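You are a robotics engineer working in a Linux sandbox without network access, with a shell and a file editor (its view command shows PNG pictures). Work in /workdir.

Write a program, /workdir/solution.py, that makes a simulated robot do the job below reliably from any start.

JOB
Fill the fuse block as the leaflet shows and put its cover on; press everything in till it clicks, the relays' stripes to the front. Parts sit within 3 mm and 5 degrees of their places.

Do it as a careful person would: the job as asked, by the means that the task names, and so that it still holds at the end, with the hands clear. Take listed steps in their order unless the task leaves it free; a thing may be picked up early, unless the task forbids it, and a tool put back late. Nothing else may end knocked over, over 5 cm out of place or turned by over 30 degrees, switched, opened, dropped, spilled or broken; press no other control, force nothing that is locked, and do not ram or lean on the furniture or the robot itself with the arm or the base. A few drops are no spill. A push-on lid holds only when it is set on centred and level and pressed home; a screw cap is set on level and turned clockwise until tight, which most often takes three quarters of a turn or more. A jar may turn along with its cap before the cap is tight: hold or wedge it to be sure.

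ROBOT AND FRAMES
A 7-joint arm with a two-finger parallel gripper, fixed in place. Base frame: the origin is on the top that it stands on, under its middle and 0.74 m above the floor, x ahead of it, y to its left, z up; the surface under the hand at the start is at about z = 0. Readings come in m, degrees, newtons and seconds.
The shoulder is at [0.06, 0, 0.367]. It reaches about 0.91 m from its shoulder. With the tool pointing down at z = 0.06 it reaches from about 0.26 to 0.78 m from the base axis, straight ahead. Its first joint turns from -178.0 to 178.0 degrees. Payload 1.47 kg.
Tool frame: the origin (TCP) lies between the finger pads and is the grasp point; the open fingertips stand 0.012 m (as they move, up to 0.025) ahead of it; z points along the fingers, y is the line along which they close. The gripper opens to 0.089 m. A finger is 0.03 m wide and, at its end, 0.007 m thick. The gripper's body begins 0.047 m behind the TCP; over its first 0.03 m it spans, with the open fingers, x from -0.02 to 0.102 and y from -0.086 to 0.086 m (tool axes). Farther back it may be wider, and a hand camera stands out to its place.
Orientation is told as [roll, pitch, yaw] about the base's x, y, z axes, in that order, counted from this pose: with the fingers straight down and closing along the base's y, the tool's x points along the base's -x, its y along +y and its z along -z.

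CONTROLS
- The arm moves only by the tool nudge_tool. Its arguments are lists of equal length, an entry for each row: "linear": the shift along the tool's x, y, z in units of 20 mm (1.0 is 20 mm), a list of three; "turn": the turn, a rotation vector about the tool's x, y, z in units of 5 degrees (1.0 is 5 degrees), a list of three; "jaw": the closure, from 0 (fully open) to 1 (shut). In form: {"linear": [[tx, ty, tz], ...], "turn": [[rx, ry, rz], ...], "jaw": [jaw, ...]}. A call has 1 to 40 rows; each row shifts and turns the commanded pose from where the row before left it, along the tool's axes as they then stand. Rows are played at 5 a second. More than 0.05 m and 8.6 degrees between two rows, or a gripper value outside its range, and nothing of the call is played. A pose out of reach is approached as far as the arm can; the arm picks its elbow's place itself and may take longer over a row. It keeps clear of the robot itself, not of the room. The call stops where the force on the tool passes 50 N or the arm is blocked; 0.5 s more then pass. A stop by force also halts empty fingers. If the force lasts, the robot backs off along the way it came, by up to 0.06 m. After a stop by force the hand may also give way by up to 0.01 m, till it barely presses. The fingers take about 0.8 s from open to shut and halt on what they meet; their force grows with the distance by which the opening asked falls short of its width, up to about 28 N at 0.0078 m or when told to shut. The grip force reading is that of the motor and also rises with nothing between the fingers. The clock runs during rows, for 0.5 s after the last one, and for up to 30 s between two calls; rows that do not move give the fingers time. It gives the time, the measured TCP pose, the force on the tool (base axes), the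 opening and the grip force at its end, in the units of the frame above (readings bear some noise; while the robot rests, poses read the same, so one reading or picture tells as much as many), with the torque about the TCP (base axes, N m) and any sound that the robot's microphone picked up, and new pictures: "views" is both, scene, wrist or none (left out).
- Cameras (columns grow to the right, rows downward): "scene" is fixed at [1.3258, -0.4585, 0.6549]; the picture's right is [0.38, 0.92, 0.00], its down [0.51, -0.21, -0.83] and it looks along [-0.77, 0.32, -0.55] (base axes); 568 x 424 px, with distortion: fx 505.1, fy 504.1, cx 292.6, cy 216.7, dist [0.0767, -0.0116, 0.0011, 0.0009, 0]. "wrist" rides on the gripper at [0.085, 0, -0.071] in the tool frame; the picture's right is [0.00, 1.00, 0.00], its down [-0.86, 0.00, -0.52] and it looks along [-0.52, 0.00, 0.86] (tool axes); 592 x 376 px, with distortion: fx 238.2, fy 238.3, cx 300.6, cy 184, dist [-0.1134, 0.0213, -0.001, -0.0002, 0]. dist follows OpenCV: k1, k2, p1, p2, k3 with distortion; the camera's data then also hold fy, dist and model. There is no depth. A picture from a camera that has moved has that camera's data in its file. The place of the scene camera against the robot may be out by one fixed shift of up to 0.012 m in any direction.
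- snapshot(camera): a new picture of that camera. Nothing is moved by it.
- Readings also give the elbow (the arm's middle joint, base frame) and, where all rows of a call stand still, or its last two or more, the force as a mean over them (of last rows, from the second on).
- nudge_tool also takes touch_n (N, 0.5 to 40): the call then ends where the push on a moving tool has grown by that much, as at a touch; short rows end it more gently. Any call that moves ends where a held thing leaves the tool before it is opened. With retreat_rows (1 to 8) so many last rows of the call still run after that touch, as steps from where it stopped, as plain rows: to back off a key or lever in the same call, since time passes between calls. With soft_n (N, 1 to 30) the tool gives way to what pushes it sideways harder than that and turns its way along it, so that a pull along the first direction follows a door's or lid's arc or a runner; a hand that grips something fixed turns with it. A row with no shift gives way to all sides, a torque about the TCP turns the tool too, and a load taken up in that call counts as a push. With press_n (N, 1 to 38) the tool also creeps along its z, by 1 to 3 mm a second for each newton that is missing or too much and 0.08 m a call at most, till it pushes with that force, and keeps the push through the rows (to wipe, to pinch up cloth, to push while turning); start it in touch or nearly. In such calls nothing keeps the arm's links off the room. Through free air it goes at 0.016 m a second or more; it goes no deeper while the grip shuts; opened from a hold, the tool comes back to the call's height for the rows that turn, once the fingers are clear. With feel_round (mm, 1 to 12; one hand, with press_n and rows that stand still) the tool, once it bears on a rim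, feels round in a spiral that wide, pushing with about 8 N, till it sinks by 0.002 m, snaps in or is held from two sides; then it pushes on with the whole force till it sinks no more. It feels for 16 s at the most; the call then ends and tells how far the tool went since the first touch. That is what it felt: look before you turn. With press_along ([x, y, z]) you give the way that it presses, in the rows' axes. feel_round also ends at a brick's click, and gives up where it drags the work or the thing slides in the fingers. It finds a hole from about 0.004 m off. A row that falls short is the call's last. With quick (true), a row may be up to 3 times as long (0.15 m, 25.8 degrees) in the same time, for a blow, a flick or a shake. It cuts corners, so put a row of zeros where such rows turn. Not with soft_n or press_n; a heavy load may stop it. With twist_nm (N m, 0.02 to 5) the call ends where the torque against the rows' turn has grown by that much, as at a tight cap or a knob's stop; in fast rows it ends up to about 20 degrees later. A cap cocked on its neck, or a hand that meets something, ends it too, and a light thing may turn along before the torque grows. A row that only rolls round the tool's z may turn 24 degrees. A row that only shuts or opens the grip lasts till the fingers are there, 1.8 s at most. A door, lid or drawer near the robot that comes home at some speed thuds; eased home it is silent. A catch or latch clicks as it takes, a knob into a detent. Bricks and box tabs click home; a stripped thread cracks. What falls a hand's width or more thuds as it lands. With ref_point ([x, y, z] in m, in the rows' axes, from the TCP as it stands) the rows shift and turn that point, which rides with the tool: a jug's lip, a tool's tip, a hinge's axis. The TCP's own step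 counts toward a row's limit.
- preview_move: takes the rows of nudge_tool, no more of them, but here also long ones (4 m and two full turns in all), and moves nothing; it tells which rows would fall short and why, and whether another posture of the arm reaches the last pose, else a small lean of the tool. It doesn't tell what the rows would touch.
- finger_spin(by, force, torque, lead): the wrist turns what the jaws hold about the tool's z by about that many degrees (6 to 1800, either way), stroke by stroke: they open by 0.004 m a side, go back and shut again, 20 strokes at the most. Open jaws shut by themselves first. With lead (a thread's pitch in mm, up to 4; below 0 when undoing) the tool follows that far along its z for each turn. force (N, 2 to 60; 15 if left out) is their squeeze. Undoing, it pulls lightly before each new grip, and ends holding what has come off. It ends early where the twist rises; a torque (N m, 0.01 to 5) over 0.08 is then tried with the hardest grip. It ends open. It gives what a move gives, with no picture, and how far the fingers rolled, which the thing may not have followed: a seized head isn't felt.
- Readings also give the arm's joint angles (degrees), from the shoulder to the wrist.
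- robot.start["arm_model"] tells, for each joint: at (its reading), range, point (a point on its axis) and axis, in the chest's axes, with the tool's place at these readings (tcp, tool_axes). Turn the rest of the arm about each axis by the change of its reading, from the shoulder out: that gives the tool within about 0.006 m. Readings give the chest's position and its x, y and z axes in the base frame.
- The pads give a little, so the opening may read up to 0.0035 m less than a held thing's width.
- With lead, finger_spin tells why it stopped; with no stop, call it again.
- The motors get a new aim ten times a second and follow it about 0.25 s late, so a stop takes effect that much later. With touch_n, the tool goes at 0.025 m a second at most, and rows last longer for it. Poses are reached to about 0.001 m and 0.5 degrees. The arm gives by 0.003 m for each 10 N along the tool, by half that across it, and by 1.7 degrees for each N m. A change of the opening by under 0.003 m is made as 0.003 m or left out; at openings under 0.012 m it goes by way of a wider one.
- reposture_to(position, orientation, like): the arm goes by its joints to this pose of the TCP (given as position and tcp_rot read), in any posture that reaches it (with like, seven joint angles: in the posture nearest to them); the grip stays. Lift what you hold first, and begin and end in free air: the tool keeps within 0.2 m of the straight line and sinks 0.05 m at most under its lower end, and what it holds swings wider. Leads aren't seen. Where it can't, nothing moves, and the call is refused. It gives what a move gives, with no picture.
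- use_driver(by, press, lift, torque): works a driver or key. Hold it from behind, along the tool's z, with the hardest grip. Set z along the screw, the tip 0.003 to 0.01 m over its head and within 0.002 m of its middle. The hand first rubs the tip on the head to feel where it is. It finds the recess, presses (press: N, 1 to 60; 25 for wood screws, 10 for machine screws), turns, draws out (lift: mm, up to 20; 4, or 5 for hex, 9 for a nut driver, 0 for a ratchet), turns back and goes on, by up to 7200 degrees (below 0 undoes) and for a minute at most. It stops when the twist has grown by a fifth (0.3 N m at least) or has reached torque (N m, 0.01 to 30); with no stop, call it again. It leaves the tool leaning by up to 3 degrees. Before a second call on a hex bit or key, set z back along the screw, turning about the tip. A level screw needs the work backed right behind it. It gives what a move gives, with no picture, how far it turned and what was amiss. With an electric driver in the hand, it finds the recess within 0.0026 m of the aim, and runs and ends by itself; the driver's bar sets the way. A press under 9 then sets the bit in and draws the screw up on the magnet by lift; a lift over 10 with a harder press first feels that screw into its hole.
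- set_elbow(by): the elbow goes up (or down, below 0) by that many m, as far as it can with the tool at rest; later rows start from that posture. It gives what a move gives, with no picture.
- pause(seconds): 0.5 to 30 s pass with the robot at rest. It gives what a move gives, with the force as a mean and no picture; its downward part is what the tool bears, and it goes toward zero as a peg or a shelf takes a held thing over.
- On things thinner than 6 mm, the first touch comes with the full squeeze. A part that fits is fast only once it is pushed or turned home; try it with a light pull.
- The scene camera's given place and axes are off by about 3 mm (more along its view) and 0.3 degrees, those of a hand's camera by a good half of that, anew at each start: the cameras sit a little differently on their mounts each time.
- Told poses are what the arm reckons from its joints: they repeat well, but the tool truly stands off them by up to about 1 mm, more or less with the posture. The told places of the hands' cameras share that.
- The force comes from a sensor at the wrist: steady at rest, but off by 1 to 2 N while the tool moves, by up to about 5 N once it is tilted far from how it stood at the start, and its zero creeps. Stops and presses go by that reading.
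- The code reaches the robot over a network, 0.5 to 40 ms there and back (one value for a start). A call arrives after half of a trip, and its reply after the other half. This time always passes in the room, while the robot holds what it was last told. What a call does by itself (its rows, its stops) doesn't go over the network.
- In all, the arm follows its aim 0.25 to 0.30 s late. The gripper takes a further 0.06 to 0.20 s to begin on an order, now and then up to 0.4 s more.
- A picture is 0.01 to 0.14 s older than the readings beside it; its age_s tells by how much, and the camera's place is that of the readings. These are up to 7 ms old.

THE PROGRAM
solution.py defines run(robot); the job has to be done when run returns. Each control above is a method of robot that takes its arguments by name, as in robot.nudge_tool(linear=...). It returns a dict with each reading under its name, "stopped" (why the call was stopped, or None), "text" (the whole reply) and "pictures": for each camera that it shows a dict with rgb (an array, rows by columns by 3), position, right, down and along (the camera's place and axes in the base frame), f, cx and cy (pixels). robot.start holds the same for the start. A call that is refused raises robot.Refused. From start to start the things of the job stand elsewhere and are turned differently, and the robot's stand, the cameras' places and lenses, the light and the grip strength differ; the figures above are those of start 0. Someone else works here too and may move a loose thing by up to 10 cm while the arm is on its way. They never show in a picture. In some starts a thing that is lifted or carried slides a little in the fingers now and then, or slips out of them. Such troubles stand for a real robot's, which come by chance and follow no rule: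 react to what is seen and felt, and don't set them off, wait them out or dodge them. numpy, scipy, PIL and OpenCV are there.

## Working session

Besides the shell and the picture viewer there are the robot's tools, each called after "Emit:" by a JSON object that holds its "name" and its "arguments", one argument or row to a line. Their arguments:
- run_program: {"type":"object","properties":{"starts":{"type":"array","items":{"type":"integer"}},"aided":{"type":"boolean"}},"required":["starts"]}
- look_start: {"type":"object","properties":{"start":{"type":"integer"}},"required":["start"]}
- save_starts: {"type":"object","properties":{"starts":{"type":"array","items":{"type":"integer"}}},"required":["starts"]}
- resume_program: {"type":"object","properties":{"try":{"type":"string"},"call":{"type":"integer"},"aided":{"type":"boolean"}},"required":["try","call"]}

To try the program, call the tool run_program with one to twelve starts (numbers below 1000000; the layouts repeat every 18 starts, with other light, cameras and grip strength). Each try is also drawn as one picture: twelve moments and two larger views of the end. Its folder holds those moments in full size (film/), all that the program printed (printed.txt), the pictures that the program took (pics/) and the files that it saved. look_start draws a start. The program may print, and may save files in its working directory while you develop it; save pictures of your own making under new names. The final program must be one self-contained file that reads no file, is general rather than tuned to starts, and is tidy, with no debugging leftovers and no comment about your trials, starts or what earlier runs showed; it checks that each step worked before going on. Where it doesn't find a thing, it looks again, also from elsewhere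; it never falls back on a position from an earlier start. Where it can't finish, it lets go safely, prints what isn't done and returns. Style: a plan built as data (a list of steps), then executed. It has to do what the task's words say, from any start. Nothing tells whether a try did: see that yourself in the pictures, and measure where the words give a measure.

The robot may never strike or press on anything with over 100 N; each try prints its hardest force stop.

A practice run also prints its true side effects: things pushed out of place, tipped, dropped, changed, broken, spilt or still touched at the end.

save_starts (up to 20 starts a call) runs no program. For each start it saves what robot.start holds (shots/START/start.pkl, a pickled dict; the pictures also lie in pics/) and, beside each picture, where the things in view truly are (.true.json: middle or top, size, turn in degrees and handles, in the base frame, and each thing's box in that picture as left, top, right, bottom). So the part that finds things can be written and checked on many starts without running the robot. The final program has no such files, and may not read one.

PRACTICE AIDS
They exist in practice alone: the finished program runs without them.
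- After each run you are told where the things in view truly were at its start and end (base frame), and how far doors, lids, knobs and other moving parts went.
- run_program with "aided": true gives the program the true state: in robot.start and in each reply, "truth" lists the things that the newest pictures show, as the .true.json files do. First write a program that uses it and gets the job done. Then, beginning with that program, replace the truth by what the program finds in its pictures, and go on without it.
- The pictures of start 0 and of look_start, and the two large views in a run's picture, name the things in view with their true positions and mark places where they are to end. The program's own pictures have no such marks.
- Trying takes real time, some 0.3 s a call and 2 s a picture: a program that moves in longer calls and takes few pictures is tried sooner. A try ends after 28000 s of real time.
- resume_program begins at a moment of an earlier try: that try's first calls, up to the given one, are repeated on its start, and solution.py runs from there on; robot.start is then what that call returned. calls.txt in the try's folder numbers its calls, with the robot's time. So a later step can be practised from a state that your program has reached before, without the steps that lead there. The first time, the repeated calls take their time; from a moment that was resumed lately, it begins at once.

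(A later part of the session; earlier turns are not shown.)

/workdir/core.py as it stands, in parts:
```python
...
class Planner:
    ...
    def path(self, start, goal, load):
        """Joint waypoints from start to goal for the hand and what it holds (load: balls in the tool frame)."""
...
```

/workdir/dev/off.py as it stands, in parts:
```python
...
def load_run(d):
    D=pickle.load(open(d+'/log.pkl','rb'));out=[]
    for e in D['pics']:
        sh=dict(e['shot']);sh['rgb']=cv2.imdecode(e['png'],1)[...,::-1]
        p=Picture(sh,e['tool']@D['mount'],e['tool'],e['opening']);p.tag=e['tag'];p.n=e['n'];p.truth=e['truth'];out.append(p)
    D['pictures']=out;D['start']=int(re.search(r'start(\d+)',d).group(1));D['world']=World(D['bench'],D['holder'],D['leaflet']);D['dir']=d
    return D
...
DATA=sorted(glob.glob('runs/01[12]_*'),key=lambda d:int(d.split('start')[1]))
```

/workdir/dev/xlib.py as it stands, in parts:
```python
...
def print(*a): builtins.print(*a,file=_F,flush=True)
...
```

```bash
cd /workdir && cat src/5_picture.py
```

```text
# ---------------------------------------------------------------- pictures

class Picture:
    """A picture with its camera. tool and opening are given for the hand's camera."""

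    def __init__(self, shot, pose, tool=None, opening=None):
        self.rgb, self.pose, self.tool, self.opening = np.array(shot['rgb'], np.float32), pose, tool, opening
        self.focal = np.array([shot['f'], shot.get('fy', shot['f'])])
        self.centre = np.array([shot['cx'], shot['cy']])
        self.lens = np.array(shot.get('dist', np.zeros(5)), float)
        self.hand = np.zeros(self.rgb.shape[:2], bool) if tool is None else self.hand_mask()
        self.slopes = {}

    @property
    def eye(self):
        return self.pose[:3, 3]

    def project(self, points, pose=None):
        local = apply(inverse(self.pose if pose is None else pose), points)
        x, y = np.moveaxis(local[..., :2] / np.maximum(local[..., 2:], 1), -1, 0)
        k1, k2, p1, p2, k3 = self.lens
        r = np.minimum(x * x + y * y, 3)
        gain = 1 + r * (k1 + r * (k2 + r * k3))
        x, y = np.clip(x, -20, 20), np.clip(y, -20, 20)
        return np.stack([x * gain + 2 * p1 * x * y + p2 * (r + 2 * x * x),
                         y * gain + 2 * p2 * x * y + p1 * (r + 2 * y * y)], -1) * self.focal + self.centre

    def ray(self, pixels):
        pixels = np.asarray(pixels, float)
        flat = cv2.undistortPointsIter(((pixels - self.centre) / self.focal).reshape(-1, 1, 2), np.eye(3), self.lens,
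                                       None, None, (cv2.TERM_CRITERIA_COUNT, 20, 0)).reshape(pixels.shape)
        return np.concatenate([flat, np.ones_like(flat[..., :1])], -1) @ self.pose[:3, :3].T

    def hit(self, pixels, z):
        """Where the pixels' rays meet the level plane at height z."""
        ray = self.ray(pixels)
        return self.eye + ray * (z - self.eye[2]) / np.minimum(ray[..., 2:], -1e-3)

    def sample(self, points, image=None):
        """The image's values at points in space; NaN outside of the picture and behind the hand."""
        image = np.array(self.rgb if image is None else image, np.float32)
        image[self.hand] = np.nan
        return lookup(image, self.project(points))

    def flatten(self, plane, half, step, image=None):
        """The picture as it lies on the x-y plane of a frame; columns follow x and rows follow y."""
        x, y = np.meshgrid(*(np.arange(-round(h / step), round(h / step) + 1) * step for h in half))
        return self.sample(apply(plane, np.dstack([x, y, 0 * x])), image)

    def gradients(self, sigma):
        """The colour gradients along columns and rows, relative to the local brightness; NaN behind the hand."""
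        if sigma not in self.slopes:
            smooth, light = blur(self.rgb, sigma), blur(brightness(self.rgb), 4)[..., None] + 25
            self.slopes[sigma] = [np.where(self.hand[..., None], np.float32('nan'), np.gradient(smooth, axis=axis) / light)
                                  for axis in (1, 0)]
        return self.slopes[sigma]

    def covered(self, boxes, extra=0.0):
        """The pixels that the boxes, grown by extra, cover."""
        mask = np.zeros(self.rgb.shape[:2], np.uint8)
        for box in boxes:
            half = np.array(box.half) + box.rounding + extra
            points = Box(box.pose, half).shell(max(half.max() / 6, 15))
            local = apply(inverse(self.pose), points)
            points = points[local[:, 2] > 0.4 * np.linalg.norm(local, axis=1)]
            if len(points) > 2:
                cv2.fillConvexPoly(mask, cv2.convexHull(np.round(self.project(points)).astype(np.int32)), 1)
        return mask > 0

    def hand_mask(self):
        finger = [slab((-15, 15), (0, 7.5), (-16, 0)), slab((-15, 15), (0, 13), (-50, -14)),
                  slab((-15, 15), (-1, 24), (-62, -35)), slab((-12, 12), (-4, 46), (-90, -50))]
        boxes = [slab((-38, 38), (-62, 62), (-120, -48))]
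        for turn in (0, 180):
            boxes += [box.at(level(0, 0, 0, turn) @ level(0, self.opening / 2, tip_z(self.opening))) for box in finger]
        return self.covered([box.at(self.tool) for box in boxes], 0.8)


def lookup(image, pixels):
    rows = pixels.astype(np.float32).reshape(len(pixels), -1, 2)
    values = cv2.remap(image, rows, None, cv2.INTER_LINEAR, borderValue=(np.nan,) * 3)
    return values.reshape(pixels.shape[:-1] + image.shape[2:])


def brightness(rgb):
    return rgb.mean(-1)


def blur(image, sigma):
    return cv2.GaussianBlur(np.asarray(image, np.float32), (0, 0), sigma)


def peak(scores):
    """The highest score and its (column, row), refined between pixels."""
    _, best, _, (column, row) = cv2.minMaxLoc(scores)
    place = np.array([column, row], float)
    for axis, line, i in ((0, scores[row], column), (1, scores[:, column], row)):
        if 0 < i < len(line) - 1:
            place[axis] += (line[i + 1] - line[i - 1]) / (2 * (2 * best - line[i + 1] - line[i - 1]) + 1e-9)
    return best, place


def stencil(patches, half, step, yaw=0.0):
    """An image, laid out as Picture.flatten does it, that is 1 within the rectangles (x, y, width, depth)."""
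    x, y = np.meshgrid(*(np.arange(-round(h / step), round(h / step) + 1) * step for h in half))
    x, y, _ = np.moveaxis(np.dstack([x, y, 0 * x]) @ rot(2, yaw), -1, 0)
    image = np.zeros(x.shape, np.float32)
    for px, py, width, depth in patches:
        inside = np.clip(np.minimum(width / 2 - np.abs(x - px), depth / 2 - np.abs(y - py)) / step + 0.5, 0, 1)
        image = np.maximum(image, inside.astype(np.float32))
    return image


def footprint(box, extra=0.0):
    return (*box.pose[:2, 3], 2 * (box.half[0] + extra), 2 * (box.half[1] + extra))


# ---------------------------------------------------------------- finding the block

def blade_slots(places):
    return [(x + side * 8.28, y, 9.4, 2.2) for x, y in places for side in (-1, 1)]


BLOCK_SLOTS = blade_slots((s.x, s.y) for s in FUSE_SOCKETS) + [
    (s.x + x, s.y + y, width, depth) for s in RELAY_SOCKETS
    for x, y, width, depth in ((-8.55, 0, 2.2, 7.8), (8.55, 0, 2.2, 7.8), (0, 8.55, 7.8, 2.2), (0, -7.6, 2.2, 7.8))]


def rough_bench(picture):
    """The best match for a dark block between two wooden holders: (score up to 1, bench pose)."""
    step, plane, half = 5.0, level(250, 0, 20), (950, 950)
    hue, saturation, value = np.moveaxis(cv2.cvtColor(picture.rgb, cv2.COLOR_RGB2HSV), -1, 0)
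    dark = value < 0.45 * np.percentile(value, 75)
    wood = (hue > 14) & (hue < 40) & (saturation > 0.4) & ~dark
    maps = [np.nan_to_num(picture.flatten(plane, half, step, mask)) for mask in (dark, wood, wood)]
    best = (0.0, None)
    for yaw in range(0, 360, 4):
        scores = []
        for seen, box in zip(maps, (BLOCK[0], FUSE_HOLDER, RELAY_HOLDER)):
            inner, outer = (stencil([footprint(box, extra)], (310, 310), step, yaw) for extra in (0, 25))
            scores.append(cv2.filter2D(seen, -1, inner / inner.sum() - (outer - inner) / (outer - inner).sum()))
        score, place = peak(np.minimum(scores[0], 1.4 * scores[1] + scores[2]) * 0.4 + 0.2 * sum(scores))
        if score > best[0]:
            best = (score, level(*(place * step - half + plane[:2, 3]), 0, yaw))
    return best


def match_pattern(picture, plane, slots, reach=16.0):
    """Lays the whole pattern of slots on the picture: (correlation, corrected plane)."""
    step = 0.5
    half = np.abs(np.array(slots)[:, :2]).max(0).round() + 8
    light = np.log(picture.flatten(plane, half + reach, step, brightness(picture.rgb)) + 10)
    light = np.nan_to_num(light, nan=float(np.nanmin(light)))
    darker = np.minimum(cv2.morphologyEx(blur(light, 1), cv2.MORPH_BLACKHAT, np.ones((11, 11))), 0.7)
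    best = (0.0, plane)
    for yaw in np.arange(-5, 5.1, 0.5):
        score, place = peak(cv2.matchTemplate(darker, blur(stencil(slots, half, step, yaw), 1.2), cv2.TM_CCOEFF_NORMED))
        if score > best[0]:
            best = (score, plane @ level(*(place * step - reach), 0, yaw))
    return best


def match_slots(picture, plane, slots):
    """Rows of (x, y, column, row) for the slots that are plainly seen near where the plane puts them."""
    step, reach, rows, grey = 0.2, 1.6, [], brightness(picture.rgb)
    for x, y, width, depth in slots:
        here, half = plane @ level(x, y), np.array([width, depth]) / 2 + 1.3
        half = np.round(half / step) * step
        sight = picture.eye - here[:3, 3]
        patch = picture.flatten(here, half + reach, step, grey)
        if np.isnan(patch).any() or sight[2] < 0.8 * np.linalg.norm(sight):
            continue
        template = -blur(stencil([(0, 0, width, depth)], half, step), 3)
        score, place = peak(cv2.matchTemplate(patch, template, cv2.TM_CCOEFF_NORMED))
        shift = place * step - reach
        if score > 0.65 and np.abs(shift).max() < reach - step:
            rows.append((x, y, *picture.project(apply(here, (*shift, 0)))))
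    return np.array(rows).reshape(-1, 4)


def calibrate(pictures, bench, mount):
    """Fits the block, the fuse holder and the camera's mount to the slots seen in several pictures.

    Returns their poses and the number of block slots that agree with them.
    """
    holder = bench @ level(*FUSE_HOLDER.pose[:2, 3])
    patterns = ((bench, DECK_Z, BLOCK_SLOTS), (holder, HOLDER_Z, blade_slots(HOLDER_SLOTS)))
    seen = []
    for picture, (which, (pose, z, slots)) in itertools.product(pictures, enumerate(patterns)):
        if np.isfinite(picture.sample(pose[None, :3, 3] + Z * z)).all():
            score, plane = match_pattern(picture, moved(pose, Z * z), slots)
            rows = match_slots(picture, plane, slots) if score > 0.25 else []
            if len(rows) > 3:
                seen.append((picture, which, np.column_stack([rows[:, :2], np.full(len(rows), z)]), rows[:, 2:]))

    def unpack(v):
        block = bench @ level(*v[:4])
        return block, block @ level(*FUSE_HOLDER.pose[:2, 3]) @ level(*v[4:6]), nudged(mount, v[6:])

    def errors(v):
        poses = unpack(v)
        return [picture.project(apply(poses[which], points), picture.tool @ poses[2]) - pixels
                for picture, which, points, pixels in seen]

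    doubt = np.array([50, 50, 0.25, 20, 2, 2, 1, 1, 1, 0.1, 0.1, 0.1])
    fit = least_squares(lambda v: np.concatenate([e.ravel() for e in errors(v)] + [0.5 * v / doubt]), np.zeros(12),
                        loss='soft_l1', f_scale=0.6)
    agreeing = sum((np.linalg.norm(e, axis=1) < 1.2).sum() for e, entry in zip(errors(fit.x), seen) if entry[1] == 0)
    return (*unpack(fit.x), agreeing)


# ---------------------------------------------------------------- the leaflet

PLAN_VIEW = level(126, 71)
HUES = {'red': 358, 'orange': 24, 'yellow': 48, 'green': 130, 'blue': 222, 'purple': 273}


def locate_leaflet(pictures, bench):
    """Fits the sheet's border, which is whiter than the table: (score up to 1, pose)."""
    foot = [(x, 6, 0, 1) for x in np.linspace(-200, 200, 21)]
    sides = [(-210 * inward, y, inward, 0) for inward in (1, -1) for y in np.linspace(12, 100, 8)]
    border = np.array(foot + sides, float)
    pairs = apply(SHEET_PLANE, [np.column_stack([border[:, :2] + by * border[:, 2:], np.zeros(len(border))]) for by in (4, -4)])
    blues = [np.log(blur(picture.rgb[..., 2], 0.7) + 20) for picture in pictures]

    def scores(guesses):
        points = apply(bench, np.einsum('mij,snj->msni', rot(2, guesses[:, 2]), pairs) + (guesses * (1, 1, 0))[:, None, None])
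        steps = np.array([-np.diff(picture.sample(points, blue), axis=1)[:, 0] for picture, blue in zip(pictures, blues)])
        return np.nansum(np.clip(steps / 0.2, -0.5, 1), axis=(0, 2)) / np.maximum(np.isfinite(steps).sum((0, 2)), len(border) * 0.7)

    best = np.array([30.0, 205.0, 0.0])
    for reach, step in (((210, 90, 14), (30, 3, 1)), ((60, 6, 1.5), (2, 1.5, 0.5)), ((4, 3, 0.6), (1, 0.5, 0.2))):
        guesses = best + grid(*(np.arange(-r, r + s / 2, s) for r, s in zip(reach, step)))
        merit = scores(guesses)
        best = guesses[merit >= merit.max() - 0.003].mean(0) if step[0] == 1 else guesses[merit.argmax()]
    return merit.max(), bench @ level(best[0], best[1], 0, best[2])


def hue_distance(hue, colour):
    return np.abs((hue - HUES[colour] + 180) % 360 - 180)


def read_plan_view(picture, leaflet):
    """Reads the leaflet's view from above: (the paper's colour, the colour for each socket), or None."""
    step, reach, half = 0.5, 20, np.array([62, 47])
    plane = leaflet @ SHEET_PLANE @ PLAN_VIEW
    dark = np.nan_to_num(picture.flatten(plane, half + reach, step, -brightness(picture.rgb)), nan=-picture.rgb.max())
    score, place, scale = max(((*peak(cv2.matchTemplate(dark, stencil([(0, 0, 182 * scale, 131 * scale)], half, step),
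                                                        cv2.TM_CCOEFF_NORMED)), scale)
                               for scale in np.arange(0.5, 0.66, 0.01)), key=lambda match: match[0])
    plane = plane @ level(*(place * step - reach))

    def colour_at(xs, ys):
        return np.median(picture.sample(apply(plane, grid(xs, ys, (0,)) * scale)), axis=0)

    paper = colour_at(range(-80, 81, 10), (-78, 74))
    seen = np.array([colour_at(s.x + np.linspace(-8, 8, 9), s.y + np.linspace(-1, 1, 3) * s.kind.half[1] / 3) for s in SOCKETS])
    if score < 0.6 or np.isnan(seen).any() or np.isnan(paper).any():
        return None
    hue, saturation, value = cv2.cvtColor(np.float32(seen / paper)[None], cv2.COLOR_RGB2HSV)[0].T
    colours = {}
    for socket, h, s, v in zip(SOCKETS, hue, saturation, value):
        choices = [colour for colour in HUES if KIND_OF[colour] is socket.kind]
        plain = socket.kind is RELAY and s < 0.2
        colours[socket] = ('grey' if v > 0.47 else 'black') if plain else min(choices, key=lambda c: hue_distance(h, c))
    return paper / paper.mean(), colours
```

```bash
cd /workdir && cat src/6_parts.py src/7_worker.py dev/hook.py dev/t1.py dev/off.py
```

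```text
# ---------------------------------------------------------------- seeing the parts

def box_edges(box, weight=1.0):
    """Rows of (start, end, two adjoining faces, weight). A face is its normal times its width beside the edge."""
    half, rows = np.array(box.half), []
    for axis, a, b in itertools.product(range(3), (-1, 1), (-1, 1)):
        along, u, v = np.eye(3)[[axis, (axis + 1) % 3, (axis + 2) % 3]]
        middle = box.pose[:3, 3] + (a * u + b * v) * half
        rows.append(np.r_[middle - along * half, middle + along * half, 2 * a * u * (half @ v), 2 * b * v * (half @ u),
                          weight * np.sqrt(2 * half[axis])])
    return rows


def blade_edges(x, y, across, width, top, length):
    side, down, face = np.array(across) * width / 2, -Z * length, np.cross(across, Z) * width
    root = np.array([x, y, top])
    ends = [(root - side, root - side + down), (root + side, root + side + down), (root - side + down, root + side + down)]
    return [np.r_[a, b, face, -face, 0.7 * np.sqrt(np.linalg.norm(b - a))] for a, b in ends]


BODY_EDGES = {FUSE: np.array(box_edges(FUSE.body)), RELAY: np.array(box_edges(RELAY.body)),
              COVER: np.array(box_edges(COVER.body, 1.5) + box_edges(COVER.below))}
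PIN_EDGES = {
    FUSE: np.vstack([blade_edges(x, 0, X, 8, -10.8, 12.7) for x in (-8.25, 8.25)]),
    RELAY: np.vstack([blade_edges(x, y, across, 6.3, -12.5, 11)
                      for x, y, across in ((-8.55, 0, Y), (8.55, 0, Y), (0, 8.55, X), (0, -7.6, Y))]),
    COVER: np.zeros((0, 13))}
EDGE_SAMPLES = np.linspace(0.12, 0.88, 6)[:, None]


def edge_support(picture, kind, poses, pins=True, sigma=0.8):
    """For each pose: the weighted sum of the contrast along the part's visible edges, and the sum of the weights."""
    edges = np.vstack([BODY_EDGES[kind], PIN_EDGES[kind]]) if pins else BODY_EDGES[kind]
    points = edges[:, None, :3] + EDGE_SAMPLES * (edges[:, None, 3:6] - edges[:, None, :3])
    axes, places = poses[:, :3, :3], poses[:, :3, 3]
    sight = np.einsum('mji,mj->mi', axes, picture.eye - places)[:, None] - points.mean(1)
    facing = np.maximum((sight * edges[:, 6:9]).sum(2), (sight * edges[:, 9:12]).sum(2))
    weights = np.clip(facing * picture.focal[0] / (sight ** 2).sum(2) / 4, 0, 1) * edges[:, 12]
    pixels = picture.project((points.reshape(-1, 3) @ axes.transpose(0, 2, 1) + places[:, None]).reshape(-1, *points.shape))
    course = pixels[:, :, -1:] - pixels[:, :, :1]
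    course /= np.linalg.norm(course, axis=3, keepdims=True) + 1e-6
    by_column, by_row = (lookup(gradient, pixels) for gradient in picture.gradients(sigma))
    across = by_column * course[..., 1:] - by_row * course[..., :1]
    valid = np.isfinite(across[..., 0])
    if pins and kind is not COVER:
        first = len(BODY_EDGES[kind])
        bounds = (np.array([-1, 1])[:, None, None, None, None] * (kind.half + 0.5) - points[first:]) / (sight[:, first:, None] + 1e-9)
        valid[:, first:] &= np.maximum(bounds.min(0).max(3), 0) > bounds.max(0).min(3)
    halves = np.where(valid[..., None], across, 0).reshape(*weights.shape, 2, 3, 3).sum(3)
    counts = valid.reshape(*weights.shape, 2, 3).sum(3)
    contrast = np.linalg.norm(halves, axis=3) / np.maximum(counts, 1) * (sigma + 0.7) / 1.5
    weights = weights[..., None] * counts / 6
    return (weights * contrast / (contrast + 0.07)).sum((1, 2)), weights.sum((1, 2))


def evidence(pictures, kind, poses, **options):
    """Grows with each edge that is seen and falls with each that is missing."""
    sums = [edge_support(picture, kind, poses, **options) for picture in pictures]
    return sum(support - 0.3 * weight for support, weight in sums)


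def clarity(picture, kind, pose):
    """The mean contrast (0 to 1) along the body's edges."""
    support, weight = edge_support(picture, kind, pose[None], pins=False)
    return float(support[0] / max(weight[0], 8))


def varied(pose, changes, axes=np.eye(3)):
    """Copies of a pose, shifted and turned about its origin; changes are given along the axes."""
    poses = np.tile(pose, (len(changes), 1, 1))
    poses[:, :3, 3] += changes[:, :3] @ axes.T
    poses[:, :3, :3] = Rotation.from_rotvec(np.radians(changes[:, 3:]) @ axes.T).as_matrix() @ pose[:3, :3]
    return poses


def refine(pictures, kind, pose, doubt, axes=np.eye(3), rounds=6, count=70, **options):
    """Improves a pose within the doubt (three shifts, three turns) by sampling: (evidence, pose)."""
    random, doubt = np.random.default_rng(0), np.array(doubt, float)
    mean, spread = np.zeros(6), np.diag(doubt ** 2)
    for _ in range(rounds):
        changes = np.vstack([mean, random.multivariate_normal(mean, spread, count)]) * (doubt > 0)
        merit = evidence(pictures, kind, varied(pose, changes, axes), **options)
        best = changes[np.argsort(0.1 * ((changes / (doubt + 1e-9)) ** 2).sum(1) - merit)[:count // 7]]
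        mean, spread = best.mean(0), 0.75 * np.cov(best.T) + 0.25 * spread
    pose = varied(pose, mean[None], axes)
    return float(evidence(pictures, kind, pose, **options)[0]), pose[0]


def stripe_contrast(picture, pose):
    """How much lighter the place of a relay's stripe is than the top on both sides of it."""
    rows = picture.sample(apply(pose, grid((-12.8, -9.3, -5.6), np.linspace(-9, 9, 10), (12.5,))[:, [1, 0, 2]]), picture.rgb[..., 1])
    outer, stripe, inner = np.log(rows.reshape(3, -1) + 30)
    return float(np.nan_to_num(np.percentile(stripe - np.minimum(outer, inner) / 2 - (outer + inner) / 4, 30)))


def ground_z(world, place):
    """The height of whatever fixed thing lies under a place."""
    local = apply(inverse(world.bench), place)[:2]
    return max([0.0] + [2 * box.half[2] for box in FIXTURES
                        if box is not TABS and (np.abs(local - box.pose[:2, 3]) < box.half[:2]).all()])


def resting_guesses(world, picture, kind, pixel):
    """Ways in which a part that is seen at a pixel may rest; their yaw is still open."""
    guesses = []
    for axes in {FUSE: [LYING], RELAY: [LYING, np.eye(3), INVERTED], COVER: [np.eye(3)]}[kind]:
        height = kind.resting_z(axes)
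        for ground in (0.0, HOLDER_Z, 32.0):
            place = picture.hit(pixel, ground + height + (kind.half[2] / 2 if kind is RELAY else 0)) * (1, 1, 0)
            if abs(ground_z(world, place) - ground) < 5 or (ground == 0 and ground_z(world, place) < 20):
                guesses.append(frame(place + Z * (ground + height), axes))
    slots = [(world.bench, RELAY_RACK)] if kind is RELAY else [(world.holder, HOLDER_SLOTS)] if kind is FUSE else []
    for origin, places in slots:
        for x, y in places:
            pose = origin @ level(x, y, HOLDER_Z + kind.half[2])
            if np.linalg.norm(picture.hit(pixel, pose[2, 3] + 5)[:2] - pose[:2, 3]) < 9:
                guesses.append(pose)
    return guesses


def fit_part(pictures, kind, guesses):
    """The best of the guesses in every direction: (its lead over any other way of resting, pose)."""
    fits = []
    for guess in guesses:
        reach = 5 if len(pictures) == 1 else 7.5
        shifts, step = np.arange(-reach, reach + 1, 2.5), 5 if kind is COVER else 10
        poses = varied(guess, grid(shifts, shifts, (0,), (0,), (0,), range(0, 180, step)))
        rough = poses[evidence(pictures, kind, poses, pins=False, sigma=1.6).argmax()]
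        for turn in (0,) if kind is COVER else (0, 90) if rest_of(guess) == 'lying' or kind is FUSE else (0,):
            start = varied(rough, np.array([[0, 0, 0, 0, 0, turn]]))[0]
            _, pose = refine(pictures, kind, start, (1.5, 1.5, 0, 0, 0, 5), pins=False)
            fits += directions(pictures, kind, pose)
    fits.sort(key=lambda fit: -fit[0])
    others = [merit for merit, pose in fits if np.linalg.norm(turn_between(pose, fits[0][1])) > 40]
    return fits[0][0] - max(others, default=0.0), fits[0][1]


def directions(pictures, kind, pose):
    """(evidence, pose) for each way round in which a body with this outline may be meant."""
    if rest_of(pose) == 'lying':
        rolls = range(0, 360, 90) if kind is RELAY else (0,)
        return [(evidence(pictures, kind, np.array([turned @ level(0, 0, 0, roll) for roll in rolls])).max(), turned)
                for turned in (pose, pose @ frame(axes=rot(1, 180)))]
    merit = evidence(pictures, kind, pose[None], pins=False)[0]
    if kind is not RELAY or rest_of(pose) == 'inverted':
        return [(merit, pose)]
    return [(merit + 25 * sum(np.clip(stripe_contrast(picture, turned), -0.1, 0.3) for picture in pictures), turned)
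            for turned in (pose @ level(0, 0, 0, turn) for turn in range(0, 360, 90))]


def colour_masks(picture, world):
    """For each colour of a part, the pixels that show it on or over the table."""
    rgb = blur(picture.rgb / world.white, 0.7)
    hue, saturation, value = np.moveaxis(cv2.cvtColor(rgb, cv2.COLOR_RGB2HSV), -1, 0)
    table = picture.covered([slab((-520, 600), (-392, 340), (-1, 0)).at(world.bench)])
    seated = [box for part in world.parts if part.seated for box in part.boxes()]
    free = table & ~picture.hand & ~picture.covered(world.furniture() + seated, 3)
    block = picture.covered([box.at(world.bench) for box in BLOCK + COLLARS + [TABS]], 2)
    wood = picture.covered([box.at(world.bench) for box in (FUSE_HOLDER, RELAY_HOLDER)], 2)
    bare = free & ~block & ~wood
    if bare.sum() < 500:
        return {}, free
    tone, tint = np.median(value[bare]), np.median(saturation[bare])
    vivid = saturation * (value + 10) / tone
    masks = {colour: (hue_distance(hue, colour) < 26) & (saturation > 0.17) & (vivid > 0.13) for colour in ('green', 'blue', 'purple')}
    masks['blue'] &= saturation > 0.35
    masks['red'] = (hue_distance(hue, 'red') < 12) & (saturation > 0.17) & (vivid > 0.15)
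    warm = (vivid > tint + 0.17) & (~wood | (saturation > 0.8) & (value > 0.8 * tone))
    masks['orange'], masks['yellow'] = warm & (hue > 10) & (hue < 36), warm & (hue >= 36) & (hue < 66)
    masks['black'] = (value < 0.3 * tone) & (saturation < 0.4) & ~block
    blueness = blur(np.log((rgb[..., 2] + 10) / (rgb[..., :2].mean(2) + 10)), 1.2)
    bare &= (saturation < tint + 0.15) & (value > 0.5 * tone)
    around = blur(blueness * bare, 30) / (blur(bare, 30) + 1e-6)
    masks['grey'] = (blueness > around + 0.4 * tint) & (blueness < 0.2) & (saturation < 0.2) & (value > 0.35 * tone) & ~block
    return {colour: mask & free for colour, mask in masks.items()}, free


def blobs(picture, masks):
    """(colour, middle pixel) of each patch that has about the size of a part."""
    found = []
    for colour, mask in masks.items():
        mask = cv2.morphologyEx(np.uint8(mask), cv2.MORPH_CLOSE, np.ones((3, 3)))
        mask = cv2.morphologyEx(mask, cv2.MORPH_OPEN, np.ones((5, 5) if colour == 'grey' else (3, 3)))
        _, _, stats, middles = cv2.connectedComponentsWithStats(mask)
        for area, pixel in zip(stats[1:, cv2.CC_STAT_AREA], middles[1:]):
            corner, right, down = picture.hit(pixel + np.array([(0, 0), (1, 0), (0, 1)]), 20)
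            sight = corner - picture.eye
            size = area * abs(np.cross(right - corner, down - corner) @ sight) / np.linalg.norm(sight)
            if np.linalg.norm(sight) < 520 and 200 < size < (1100 if KIND_OF[colour] is FUSE else 1900):
                found.append((colour, pixel))
    return found


# ---------------------------------------------------------------- the work

class Worker:
    def __init__(self, robot):
        self.robot, self.arm, self.world = robot, Arm(robot), World()
        self.held, self.grasp = None, None

    # ------------------------------------------------ getting about

    def travel(self, joints):
        planner = Planner(self.world, self.held)
        load = hand_balls(max(self.arm.opening, self.arm.width))
        if self.held:
            load = np.vstack([load, planner.load(self.grasp)])
        route = planner.path(self.arm.joints, joints, load)
        if route is None or not all(self.arm.swing(waypoint) for waypoint in route):
            raise Trouble('the arm found no way')

    def view(self, target, distance, **options):
        """A picture of a point from about that distance, or None where there is no such view."""
        views = Planner(self.world).viewpoints(target, distance, self.arm.mount, self.arm.joints, **options)
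        for joints in itertools.islice(views, 4):
            try:
                self.travel(joints)
            except Trouble:
                continue
            return self.arm.picture()
        return None

    def on_bench(self, x, y, z=0.0):
        return apply(self.world.bench, (x, y, z))

    # ------------------------------------------------ first look round

    def overviews(self):
        """Pictures that may show the block: those at hand first, then some from high places round the robot."""
        scene = self.robot.start['pictures']['scene']
        yield Picture(scene, camera_pose(scene))
        yield self.arm.picture()
        for bearing in (0, 50, -50, 100, -100):
            self.world.bench = None
            yield self.view(rot(2, bearing) @ (450, 0, 330), 200)

    def find_block(self):
        self.arm.shift(Z * max(0.0, 370 - self.arm.pose[2, 3]), step=30)
        for overview in filter(None, self.overviews()):
            score, self.world.bench = rough_bench(overview)
            if score > 0.35 and self.measure_block():
                return
        raise Trouble('the block was not found')

    def measure_block(self):
        """Fits the block and the camera's mount to close pictures taken from different sides."""
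        picture = self.view(self.on_bench(-40, -20), 340)
        score, bench = rough_bench(picture) if picture else (0, None)
        if score < 0.35:
            return False
        self.world.bench, pictures = bench, [picture]
        for x, y, turn in ((-110, 10, 0), (0, 0, 90), (20, 0, 180), (-60, 0, 270), (0, 0, 45), (0, 0, 225)):
            heading = heading_of(pictures[0].tool[:3, 0]) + 180 + turn
            pictures.append(self.view(self.on_bench(x, y, DECK_Z), 170, headings=heading + np.array([0, 25, -25]), slants=(0, 15)))
            if sum(map(bool, pictures)) >= 4:
                bench, holder, mount, agreeing = calibrate(list(filter(None, pictures)), bench, self.arm.told_mount)
                if agreeing >= 40:
                    self.world.bench, self.world.holder, self.arm.mount = bench, holder, mount
                    return True
        return False


# ======== development hook (not part of the final program)
import pickle as _pickle, time as _time, builtins as _b, traceback as _tb
_OUT = open('out.txt', 'w')
_LOG, _PICS = [], []
np.set_printoptions(precision=1, suppress=True, linewidth=200)
def log(*a): _b.print('#%d' % len(_LOG), *a, file=_OUT, flush=True)
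class _Spy:
    def __init__(s, robot): s._r, s.start, s.Refused, s.truth = robot, robot.start, robot.Refused, robot.start.get('truth')
    def __getattr__(s, name):
        def call(**k):
            try: r = getattr(s._r, name)(**k)
            except s.Refused as e:
                _LOG.append((name, k, None)); log('REFUSED', name, str(e)[:200]); raise
            if r.get('truth'): s.truth = r['truth']
            _LOG.append((name, k, {a: ({n: {x: y for x, y in p.items() if x != 'rgb'} for n, p in b.items()} if a == 'pictures' else b) for a, b in r.items() if a != 'text'}))
            if name == 'reposture_to':
                dq = np.abs(np.array(r['joint angles']) - k['like']).max()
                if dq > 4 or r['stopped']: log('swing off', dq, r['stopped'], np.array(k['like']), r['joint angles'])
            elif r.get('heard'): log('heard', r['heard'])
            return r
        return call
_picture = Arm.picture
def _pic(s):
    p = _picture(s); p.n = len(_LOG)
    _PICS.append(dict(n=len(_LOG), tool=p.tool, mount=s.mount, told=s.told_mount, opening=p.opening, shot=_LOG[-1][2]['pictures']['wrist'], truth=_LOG[-1][2].get('truth'),
                      png=cv2.imencode('.png', p.rgb.astype(np.uint8)[..., ::-1])[1], tag=getattr(s, 'tag', '')))
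    return p
Arm.picture = _pic
_calibrate = calibrate
def calibrate(*a):
    r = _calibrate(*a); e = inverse(a[2]) @ r[2]; h = inverse(r[0]) @ r[1]
    log('calib', len(a[0]), 'bench', r[0][:3, 3].round(2).tolist(), round(heading_of(r[0][:, 0]), 2), 'holder', h[:2, 3], 'mount', e[:3, 3], turn_between(a[2], r[2]).round(2).tolist(), 'agree', r[3])
    return r
def _dump(w):
    _pickle.dump(dict(log=_LOG, pics=_PICS, bench=w.world.bench, holder=w.world.holder, leaflet=w.world.leaflet, mount=w.arm.mount), open('log.pkl', 'wb'))
def run(robot):
    spy = _Spy(robot); w = Worker(spy); things = {}
    def note():
        for t in spy.truth or []:
            things[tuple(t['centre'])] = t
    try:
        note(); w.find_block(); log('t', _LOG[-2][2]['t'])
        w.arm.tag = 'leaflet'
        h = heading_of(w.world.bench[:, 1])
        for x in (30, 150):
            p = w.view(w.on_bench(x, 130, 90), 240, headings=h + np.array([0, 30, -30, 60, -60]), slants=(30, 45, 15)); log('leaflet', p is not None); note()
        w.arm.tag = 'survey'
        for x, y in ((330, 0), (60, 0), (-230, 40), (-130, -140)):
            p = w.view(w.on_bench(x, y), 340); log('survey', p is not None); note()
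        w.arm.tag = 'close'
        lying = [t for t in things.values() if t['tilt'] == 90 and 'relay' in t['name']]
        cover = [t for t in things.values() if 'cover' in t['name']][:1]
        near = [t for t in things.values() if 'fuse' in t['name'] and t['tilt'] == 90 and abs(abs((inverse(w.world.bench) @ frame(np.array(t['centre']) * 1e3))[0, 3]) - 120) < 25][:2]
        for t in lying + near + cover + [t for t in things.values() if t['tilt'] == 0 and 'relay' in t['name']][:1]:
            c = np.array(t['centre']) * 1e3
            p = w.view(c, 260 if 'cover' in t['name'] else 190); log('close', t['name'], c, p is not None)
            if p is not None and 'cover' not in t['name'] and t['tilt']:
                w.view(c, 190, headings=heading_of(p.tool[:3, 0]) + 180 + np.array([90, -90, 120, -120, 60, -60]), slants=(30, 15, 45))
        w.arm.grip(0)
        for x, y, z in ((0, 36, 32),):
            best = None
            for hd in range(0, 360, 90):
                r = Planner(w.world).reach(frame(w.on_bench(x, y, z + 9 + tip_z(0)), tool_axes(h + hd)), 0)
                if r and hd % 180 == 0 and (best is None or r.cost < best.cost): best = r
            w.travel(best.joints); w.arm.move(best.pose); w.arm.shift(-Z * 13, step=2, touch=2)
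            log('touch', x, round(w.arm.pose[2, 3] - tip_z(0) - z, 2)); w.arm.move(best.hover)
    except Exception:
        log(_tb.format_exc())
    _dump(w)
# offline worlds from the truth
import sys,pickle,json,time
sys.path.insert(0,'dev');sys.path.insert(0,'.')
import vis
from core import *
np.set_printoptions(precision=1,suppress=True,linewidth=170)
def world_of(i,flip=0):
    c,y=vis.benchpose(i);w=World(level(c[0]*1e3,c[1]*1e3,0,np.degrees(y)))
    w.leaflet=w.bench@level(30,195);w.holder=w.bench@level(-210,30)
    cols=iter('red orange yellow green blue orange yellow green'.split());rc=iter(['grey','purple','black'])
    for t in vis.truth(i):
        p=np.array(t['centre'])*1e3
        if 'leaflet' in t['name']: w.leaflet=level(p[0],p[1],0,t['yaw'])@level(0,-100)
        elif 'cover' in t['name']: w.parts.append(Part('clear',level(p[0],p[1],50.5,t['yaw'])))
        elif 'relay' in t['name']:
            if t['tilt']==0: w.parts.append(Part(next(rc),level(p[0],p[1],30.5,t['yaw'])))
            else: w.parts.append(Part(next(rc),frame((p[0],p[1],14),rot(2,t['yaw']+90+flip)@LYING)@frame((0,0,5.5))))
        elif 'fuse' in t['name']:
            lean=np.degrees(np.arcsin((t['foot_top_z'][1]*1e3-9)/30))
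            R=rot(2,t['yaw']+90+flip)@LYING
            w.parts.append(Part(next(cols),frame((p[0],p[1],max(4.45,p[2])),R)@frame((0,0,6.35))))
    return w
import glob,re
def load_run(d):
    D=pickle.load(open(d+'/log.pkl','rb'));out=[]
    for e in D['pics']:
        sh=dict(e['shot']);sh['rgb']=cv2.imdecode(e['png'],1)[...,::-1]
        p=Picture(sh,e['tool']@D['mount'],e['tool'],e['opening']);p.tag=e['tag'];p.n=e['n'];p.truth=e['truth'];out.append(p)
    D['pictures']=out;D['start']=int(re.search(r'start(\d+)',d).group(1));D['world']=World(D['bench'],D['holder'],D['leaflet']);D['dir']=d
    return D
def u8(p): return np.clip(getattr(p,'rgb',p),0,255).astype(np.uint8)
def label(im,t,xy=(3,12)):
    im=np.ascontiguousarray(im);cv2.putText(im,t,xy,0,0.4,(255,0,0),1);return im
DATA=sorted(glob.glob('runs/01[12]_*'),key=lambda d:int(d.split('start')[1]))
```

```bash
cd /workdir && cat dev/l3.py dev/vis.py dev/p2.py; ls runs; python3 - <<'E'
import sys;sys.path.insert(0,'dev')
from off import *
D=load_run(DATA[0]);print(D['dir'],[(p.tag,p.n) for p in D['pictures']])
for t in D['pictures'][-3].truth: print(t)
E
```

```text
from off import *
out={}
for d in DATA:
    D=load_run(d);t0=time.time()
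    L=[t for p in D['pictures'] for t in p.truth or [] if 'leaflet' in t['name']];t=L[0];T=level(t['centre'][0]*1e3,t['centre'][1]*1e3,0,t['yaw'])@level(0,-100)
    ps=[p for p in D['pictures'] if p.tag=='leaflet'];o=[]
    for s in ([D['pictures'][0]],D['pictures'][:4],ps[:1]):
        if not s: continue
        sc,P=locate_leaflet(s,D['bench']);e=inverse(T)@P;o.append('%.2f %s %.1f'%(sc,e[:2,3],heading_of(e[:,0])))
    rs=[read_plan_view(p,P) for p in D['pictures']]
    rd={}
    for p,r in zip(D['pictures'],rs):
        if r: rd.setdefault(''.join(c[:2] if c[0] in 'gb' and i<3 else c[0] for i,c in enumerate(r[1].values())),[]).append(int(np.linalg.norm(p.eye-apply(P@SHEET_PLANE,(126,71,0)))));wh=r[0]
    out[d]=(P,wh if rd else np.ones(3))
    print(D['start'],o,rd,'%.1fs'%(time.time()-t0))
pickle.dump(out,open('dev/leaf.pkl','wb'))
import numpy as np, cv2, json, pickle
np.set_printoptions(precision=4,suppress=True,linewidth=160)
class Cam:
    def __init__(s,d):
        s.rgb=d['rgb'];s.p=np.array(d['position'],float);M=np.array([d['right'],d['down'],d['along']],float).T
        u,_,vt=np.linalg.svd(M);s.R=u@vt
        s.f=np.array([d['f'],d.get('fy',d['f'])]);s.c=np.array([d['cx'],d['cy']]);s.dist=np.array(d.get('dist',np.zeros(5)),float)
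    def proj(s,P):
        c=(np.asarray(P,float)-s.p)@s.R;z=np.maximum(c[...,2],1e-6);x=c[...,0]/z;y=c[...,1]/z;r=np.minimum(x*x+y*y,4);k1,k2,p1,p2,k3=s.dist
        g=1+r*(k1+r*(k2+r*k3))
        return np.stack([x*g+2*p1*x*y+p2*(r+2*x*x),y*g+p1*(r+2*y*y)+2*p2*x*y],-1)*s.f+s.c
    def ray(s,uv):
        uv=np.asarray(uv,float);K=np.array([[s.f[0],0,s.c[0]],[0,s.f[1],s.c[1]],[0,0,1]])
        n=cv2.undistortPointsIter(uv.reshape(-1,1,2),K,s.dist,None,None,(3,40,1e-9)).reshape(uv.shape)
        d=np.concatenate([n,np.ones(n.shape[:-1]+(1,))],-1)@s.R.T
        return d/np.linalg.norm(d,axis=-1,keepdims=True)
    def hit(s,uv,z,n=(0,0,1.)):
        d=s.ray(uv);n=np.array(n);return s.p+d*((z-s.p@n)/(d@n))[...,None]
    def ortho(s,c,half,res,z,yaw=0):
        xs=np.arange(-half[0],half[0]+res/2,res);ys=np.arange(half[1],-half[1]-res/2,-res);X,Y=np.meshgrid(xs,ys)
        cs,sn=np.cos(yaw),np.sin(yaw)
        uv=s.proj(np.stack([c[0]+cs*X-sn*Y,c[1]+sn*X+cs*Y,X*0+z],-1)).astype(np.float32)
        return cv2.remap(s.rgb,uv[...,0],uv[...,1],cv2.INTER_CUBIC)
def load(path):
    d=json.load(open(path+'.json'));d['rgb']=cv2.imread(path+'.png')[...,::-1].copy();return Cam(d)
def tri(obs):
    A=np.zeros((3,3));b=np.zeros(3)
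    for c,uv in obs:
        d=c.ray(np.array(uv,float));M=np.eye(3)-np.outer(d,d);A+=M;b+=M@c.p
    P=np.linalg.solve(A,b);return P,[round(float(np.linalg.norm(c.proj(P)-uv)),1) for c,uv in obs]
def grid(im,half,res,step=0.01,c=(0,0)):
    im=im.copy();H,W=im.shape[:2]
    for k in range(-100,100):
        x=int(round((k*step-c[0]+half[0])/res));y=int(round((half[1]-k*step+c[1])/res))
        if 0<=x<W: cv2.line(im,(x,0),(x,8),(255,0,0));cv2.line(im,(x,H-8),(x,H),(255,0,0));cv2.putText(im,'%d'%round(k*step*1e3),(x-8,20),0,0.33,(255,0,0),1)
        if 0<=y<H: cv2.line(im,(0,y),(8,y),(255,0,0));cv2.line(im,(W-8,y),(W,y),(255,0,0));cv2.putText(im,'%d'%round(k*step*1e3),(10,y+4),0,0.33,(255,0,0),1)
    return im
def save(name,im): cv2.imwrite(name,np.ascontiguousarray(im[...,::-1]))
from scipy.spatial.transform import Rotation as Rot
import copy
def corr(c,e):
    d=copy.copy(c);d.p=c.p+c.R@e[:3];d.R=c.R@Rot.from_rotvec(e[3:]).as_matrix();return d
def boxedges(c,size,R=np.eye(3)):
    S=np.array([[i,j,k] for i in(-1,1) for j in(-1,1) for k in(-1,1)]);V=np.array(c)+(S*np.array(size)/2)@R.T
    return [(V[a],V[b]) for a in range(8) for b in range(a) if (S[a]!=S[b]).sum()==1]
def overlay(c,edges,sc=3,crop=None,gain=1.,col=(255,0,0)):
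    im=cv2.resize(np.clip((c.rgb/255.)**(1/gain)*255,0,255).astype(np.uint8),None,fx=sc,fy=sc,interpolation=cv2.INTER_CUBIC)
    for a,b in edges:
        P=np.linspace(a,b,20)
        if ((P-c.p)@c.R[:,2]).min()<0.02: continue
        uv=(c.proj(P)+.5)*sc-.5
        cv2.polylines(im,[np.round(uv*16).astype(np.int32)],False,col,1,cv2.LINE_AA,4)
    if crop: im=im[int(crop[1]*sc):int(crop[3]*sc),int(crop[0]*sc):int(crop[2]*sc)]
    return np.ascontiguousarray(im)
def tile(ims,cols):
    h=max(i.shape[0] for i in ims);w=max(i.shape[1] for i in ims)
    ims=[cv2.copyMakeBorder(i,0,h-i.shape[0],0,w-i.shape[1],0) for i in ims]
    while len(ims)%cols: ims.append(np.zeros_like(ims[0]))
    return np.vstack([np.hstack(ims[i:i+cols]) for i in range(0,len(ims),cols)])
def st(i,c='scene'): return Cam(pickle.load(open(f'shots/{i}/start.pkl','rb'))['pictures'][c])
def truth(i):
    th={}
    for c in ('scene','wrist'):
        for t in json.load(open(f'shots/{i}/pics/000_{c}.true.json'))['things']: th[(t['name'],tuple(t['centre']))]=t
    return list(th.values())
def benchpose(i):
    rs=[t for t in truth(i) if 'relay' in t['name'] and t['tilt']==0];yaw=np.radians(rs[0]['yaw'])
    R=np.array([[np.cos(yaw),-np.sin(yaw)],[np.sin(yaw),np.cos(yaw)]])
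    c=st(i);dk=[c.ortho(t['centre'],(.006,.006),.002,.04).astype(int).sum(2).mean() for t in rs]
    return np.array(rs[int(np.argmin(dk))]['centre'][:2])-R@[.175,.03],yaw
from off import *
def desc(t,w):
    R=t.pick.pose[:3,:3];lean=np.degrees(np.arcsin(-R[2,0]))
    return 'w%.0f l%.0f c%.1f/%.1f/%.1f'%(t.grasp.width,lean,t.grasp.cost,t.pick.cost,t.put.cost)
for i in map(int,sys.argv[1:]) if len(sys.argv)>1 else [0,1,2,3,4,5,6,7,8,9,10,11,12,13,14,15,16,17]:
  for flip in (0,180):
    w=world_of(i,flip);out=[];t0=time.time()
    for s in SOCKETS+[COVER_SEAT]:
        c=[p for p in w.parts if p.kind is s.kind and not p.seated]
        if not c: continue
        p=c[0];o=[];b=(inverse(w.bench)@p.pose)[:2,3]
        for k in range(5):
            t=Planner(w,p).route(s)
            if t is None: o.append('FAIL');break
            p.pose=t.goal
            if t.final: o.append('' if t.grasp.cost+t.pick.cost+t.put.cost<2.5 else desc(t,w));break
            o.append('['+desc(t,w)+' '+rest_of(t.goal)[:2]+']')
        p.pose=w.seats(s)[0];p.seated=True
        if ''.join(o) and not(s.kind is RELAY and len(o)==2): out.append('%s%s%s'%(s.name,np.round(b).astype(int),''.join(o)))
    print(i,flip,'%.0fs'%(time.time()-t0),' '.join(out),flush=True)
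002_start10
003_start7
004_start7
005_start7
006_start7
007_start7
008_start7
009_start7
010_start13
011_start0
011_start1
011_start17
012_start10
012_start11
012_start12
012_start13
012_start14
012_start15
012_start16
012_start2
012_start4
012_start5
012_start6
012_start9
runs/011_start0 [('', 3), ('', 5), ('', 7), ('', 9), ('survey', 11), ('survey', 13), ('survey', 15), ('survey', 17), ('close', 19), ('close', 21), ('close', 23), ('close', 25), ('close', 27), ('close', 29)]
{'name': 'blade fuse', 'centre': [0.264, -0.256, 0.004], 'size': [0.029, 0.009, 0.034], 'yaw': 10.0, 'tilt': 90, 'foot_top_z': [0.0, 0.009]}
{'name': 'blade fuse', 'centre': [0.383, -0.093, 0.008], 'size': [0.029, 0.009, 0.034], 'yaw': -26.0, 'tilt': 90, 'foot_top_z': [0.0, 0.017]}
{'name': 'blade fuse', 'centre': [0.158, 0.03, 0.004], 'size': [0.029, 0.009, 0.034], 'yaw': -9.0, 'tilt': 90, 'foot_top_z': [0.0, 0.009]}
{'name': 'blade fuse', 'centre': [0.476, -0.016, 0.004], 'size': [0.029, 0.009, 0.034], 'yaw': -106.0, 'tilt': 90, 'foot_top_z': [0.0, 0.009]}
{'name': 'blade fuse', 'centre': [0.541, 0.043, 0.004], 'size': [0.029, 0.009, 0.034], 'yaw': -14.0, 'tilt': 90, 'foot_top_z': [0.0, 0.009]}
{'name': 'blade fuse', 'centre': [0.436, -0.243, 0.004], 'size': [0.029, 0.009, 0.034], 'yaw': 43.0, 'tilt': 90, 'foot_top_z': [0.0, 0.009]}
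{'name': 'blade fuse', 'centre': [0.57, -0.228, 0.004], 'size': [0.029, 0.009, 0.034], 'yaw': 41.0, 'tilt': 90, 'foot_top_z': [0.0, 0.009]}
{'name': 'blade fuse', 'centre': [0.428, 0.037, 0.004], 'size': [0.029, 0.009, 0.034], 'yaw': -49.0, 'tilt': 90, 'foot_top_z': [0.0, 0.009]}
{'name': 'plug-in relay', 'centre': [0.753, -0.11, 0.014], 'size': [0.028, 0.028, 0.036], 'yaw': 122.0, 'tilt': 90, 'foot_top_z': [0.0, 0.028]}
{'name': 'plug-in relay', 'centre': [0.675, -0.008, 0.025], 'size': [0.028, 0.028, 0.036], 'yaw': 0.0, 'tilt': 0, 'foot_top_z': [0.007, 0.043]}
{'name': 'plug-in relay', 'centre': [0.675, -0.07, 0.025], 'size': [0.028, 0.028, 0.036], 'yaw': 0.0, 'tilt': 0, 'foot_top_z': [0.007, 0.043]}
{'name': 'fuse cover', 'centre': [0.875, -0.013, 0.03], 'size': [0.176, 0.124, 0.06], 'yaw': 83.0, 'tilt': 0, 'foot_top_z': [0.0, 0.06]}
{'name': 'leaflet', 'centre': [0.485, 0.196, 0.133], 'size': [0.42, 0.193, 0.265], 'yaw': 4.0, 'tilt': 0, 'foot_top_z': [0.0, 0.265]}
```

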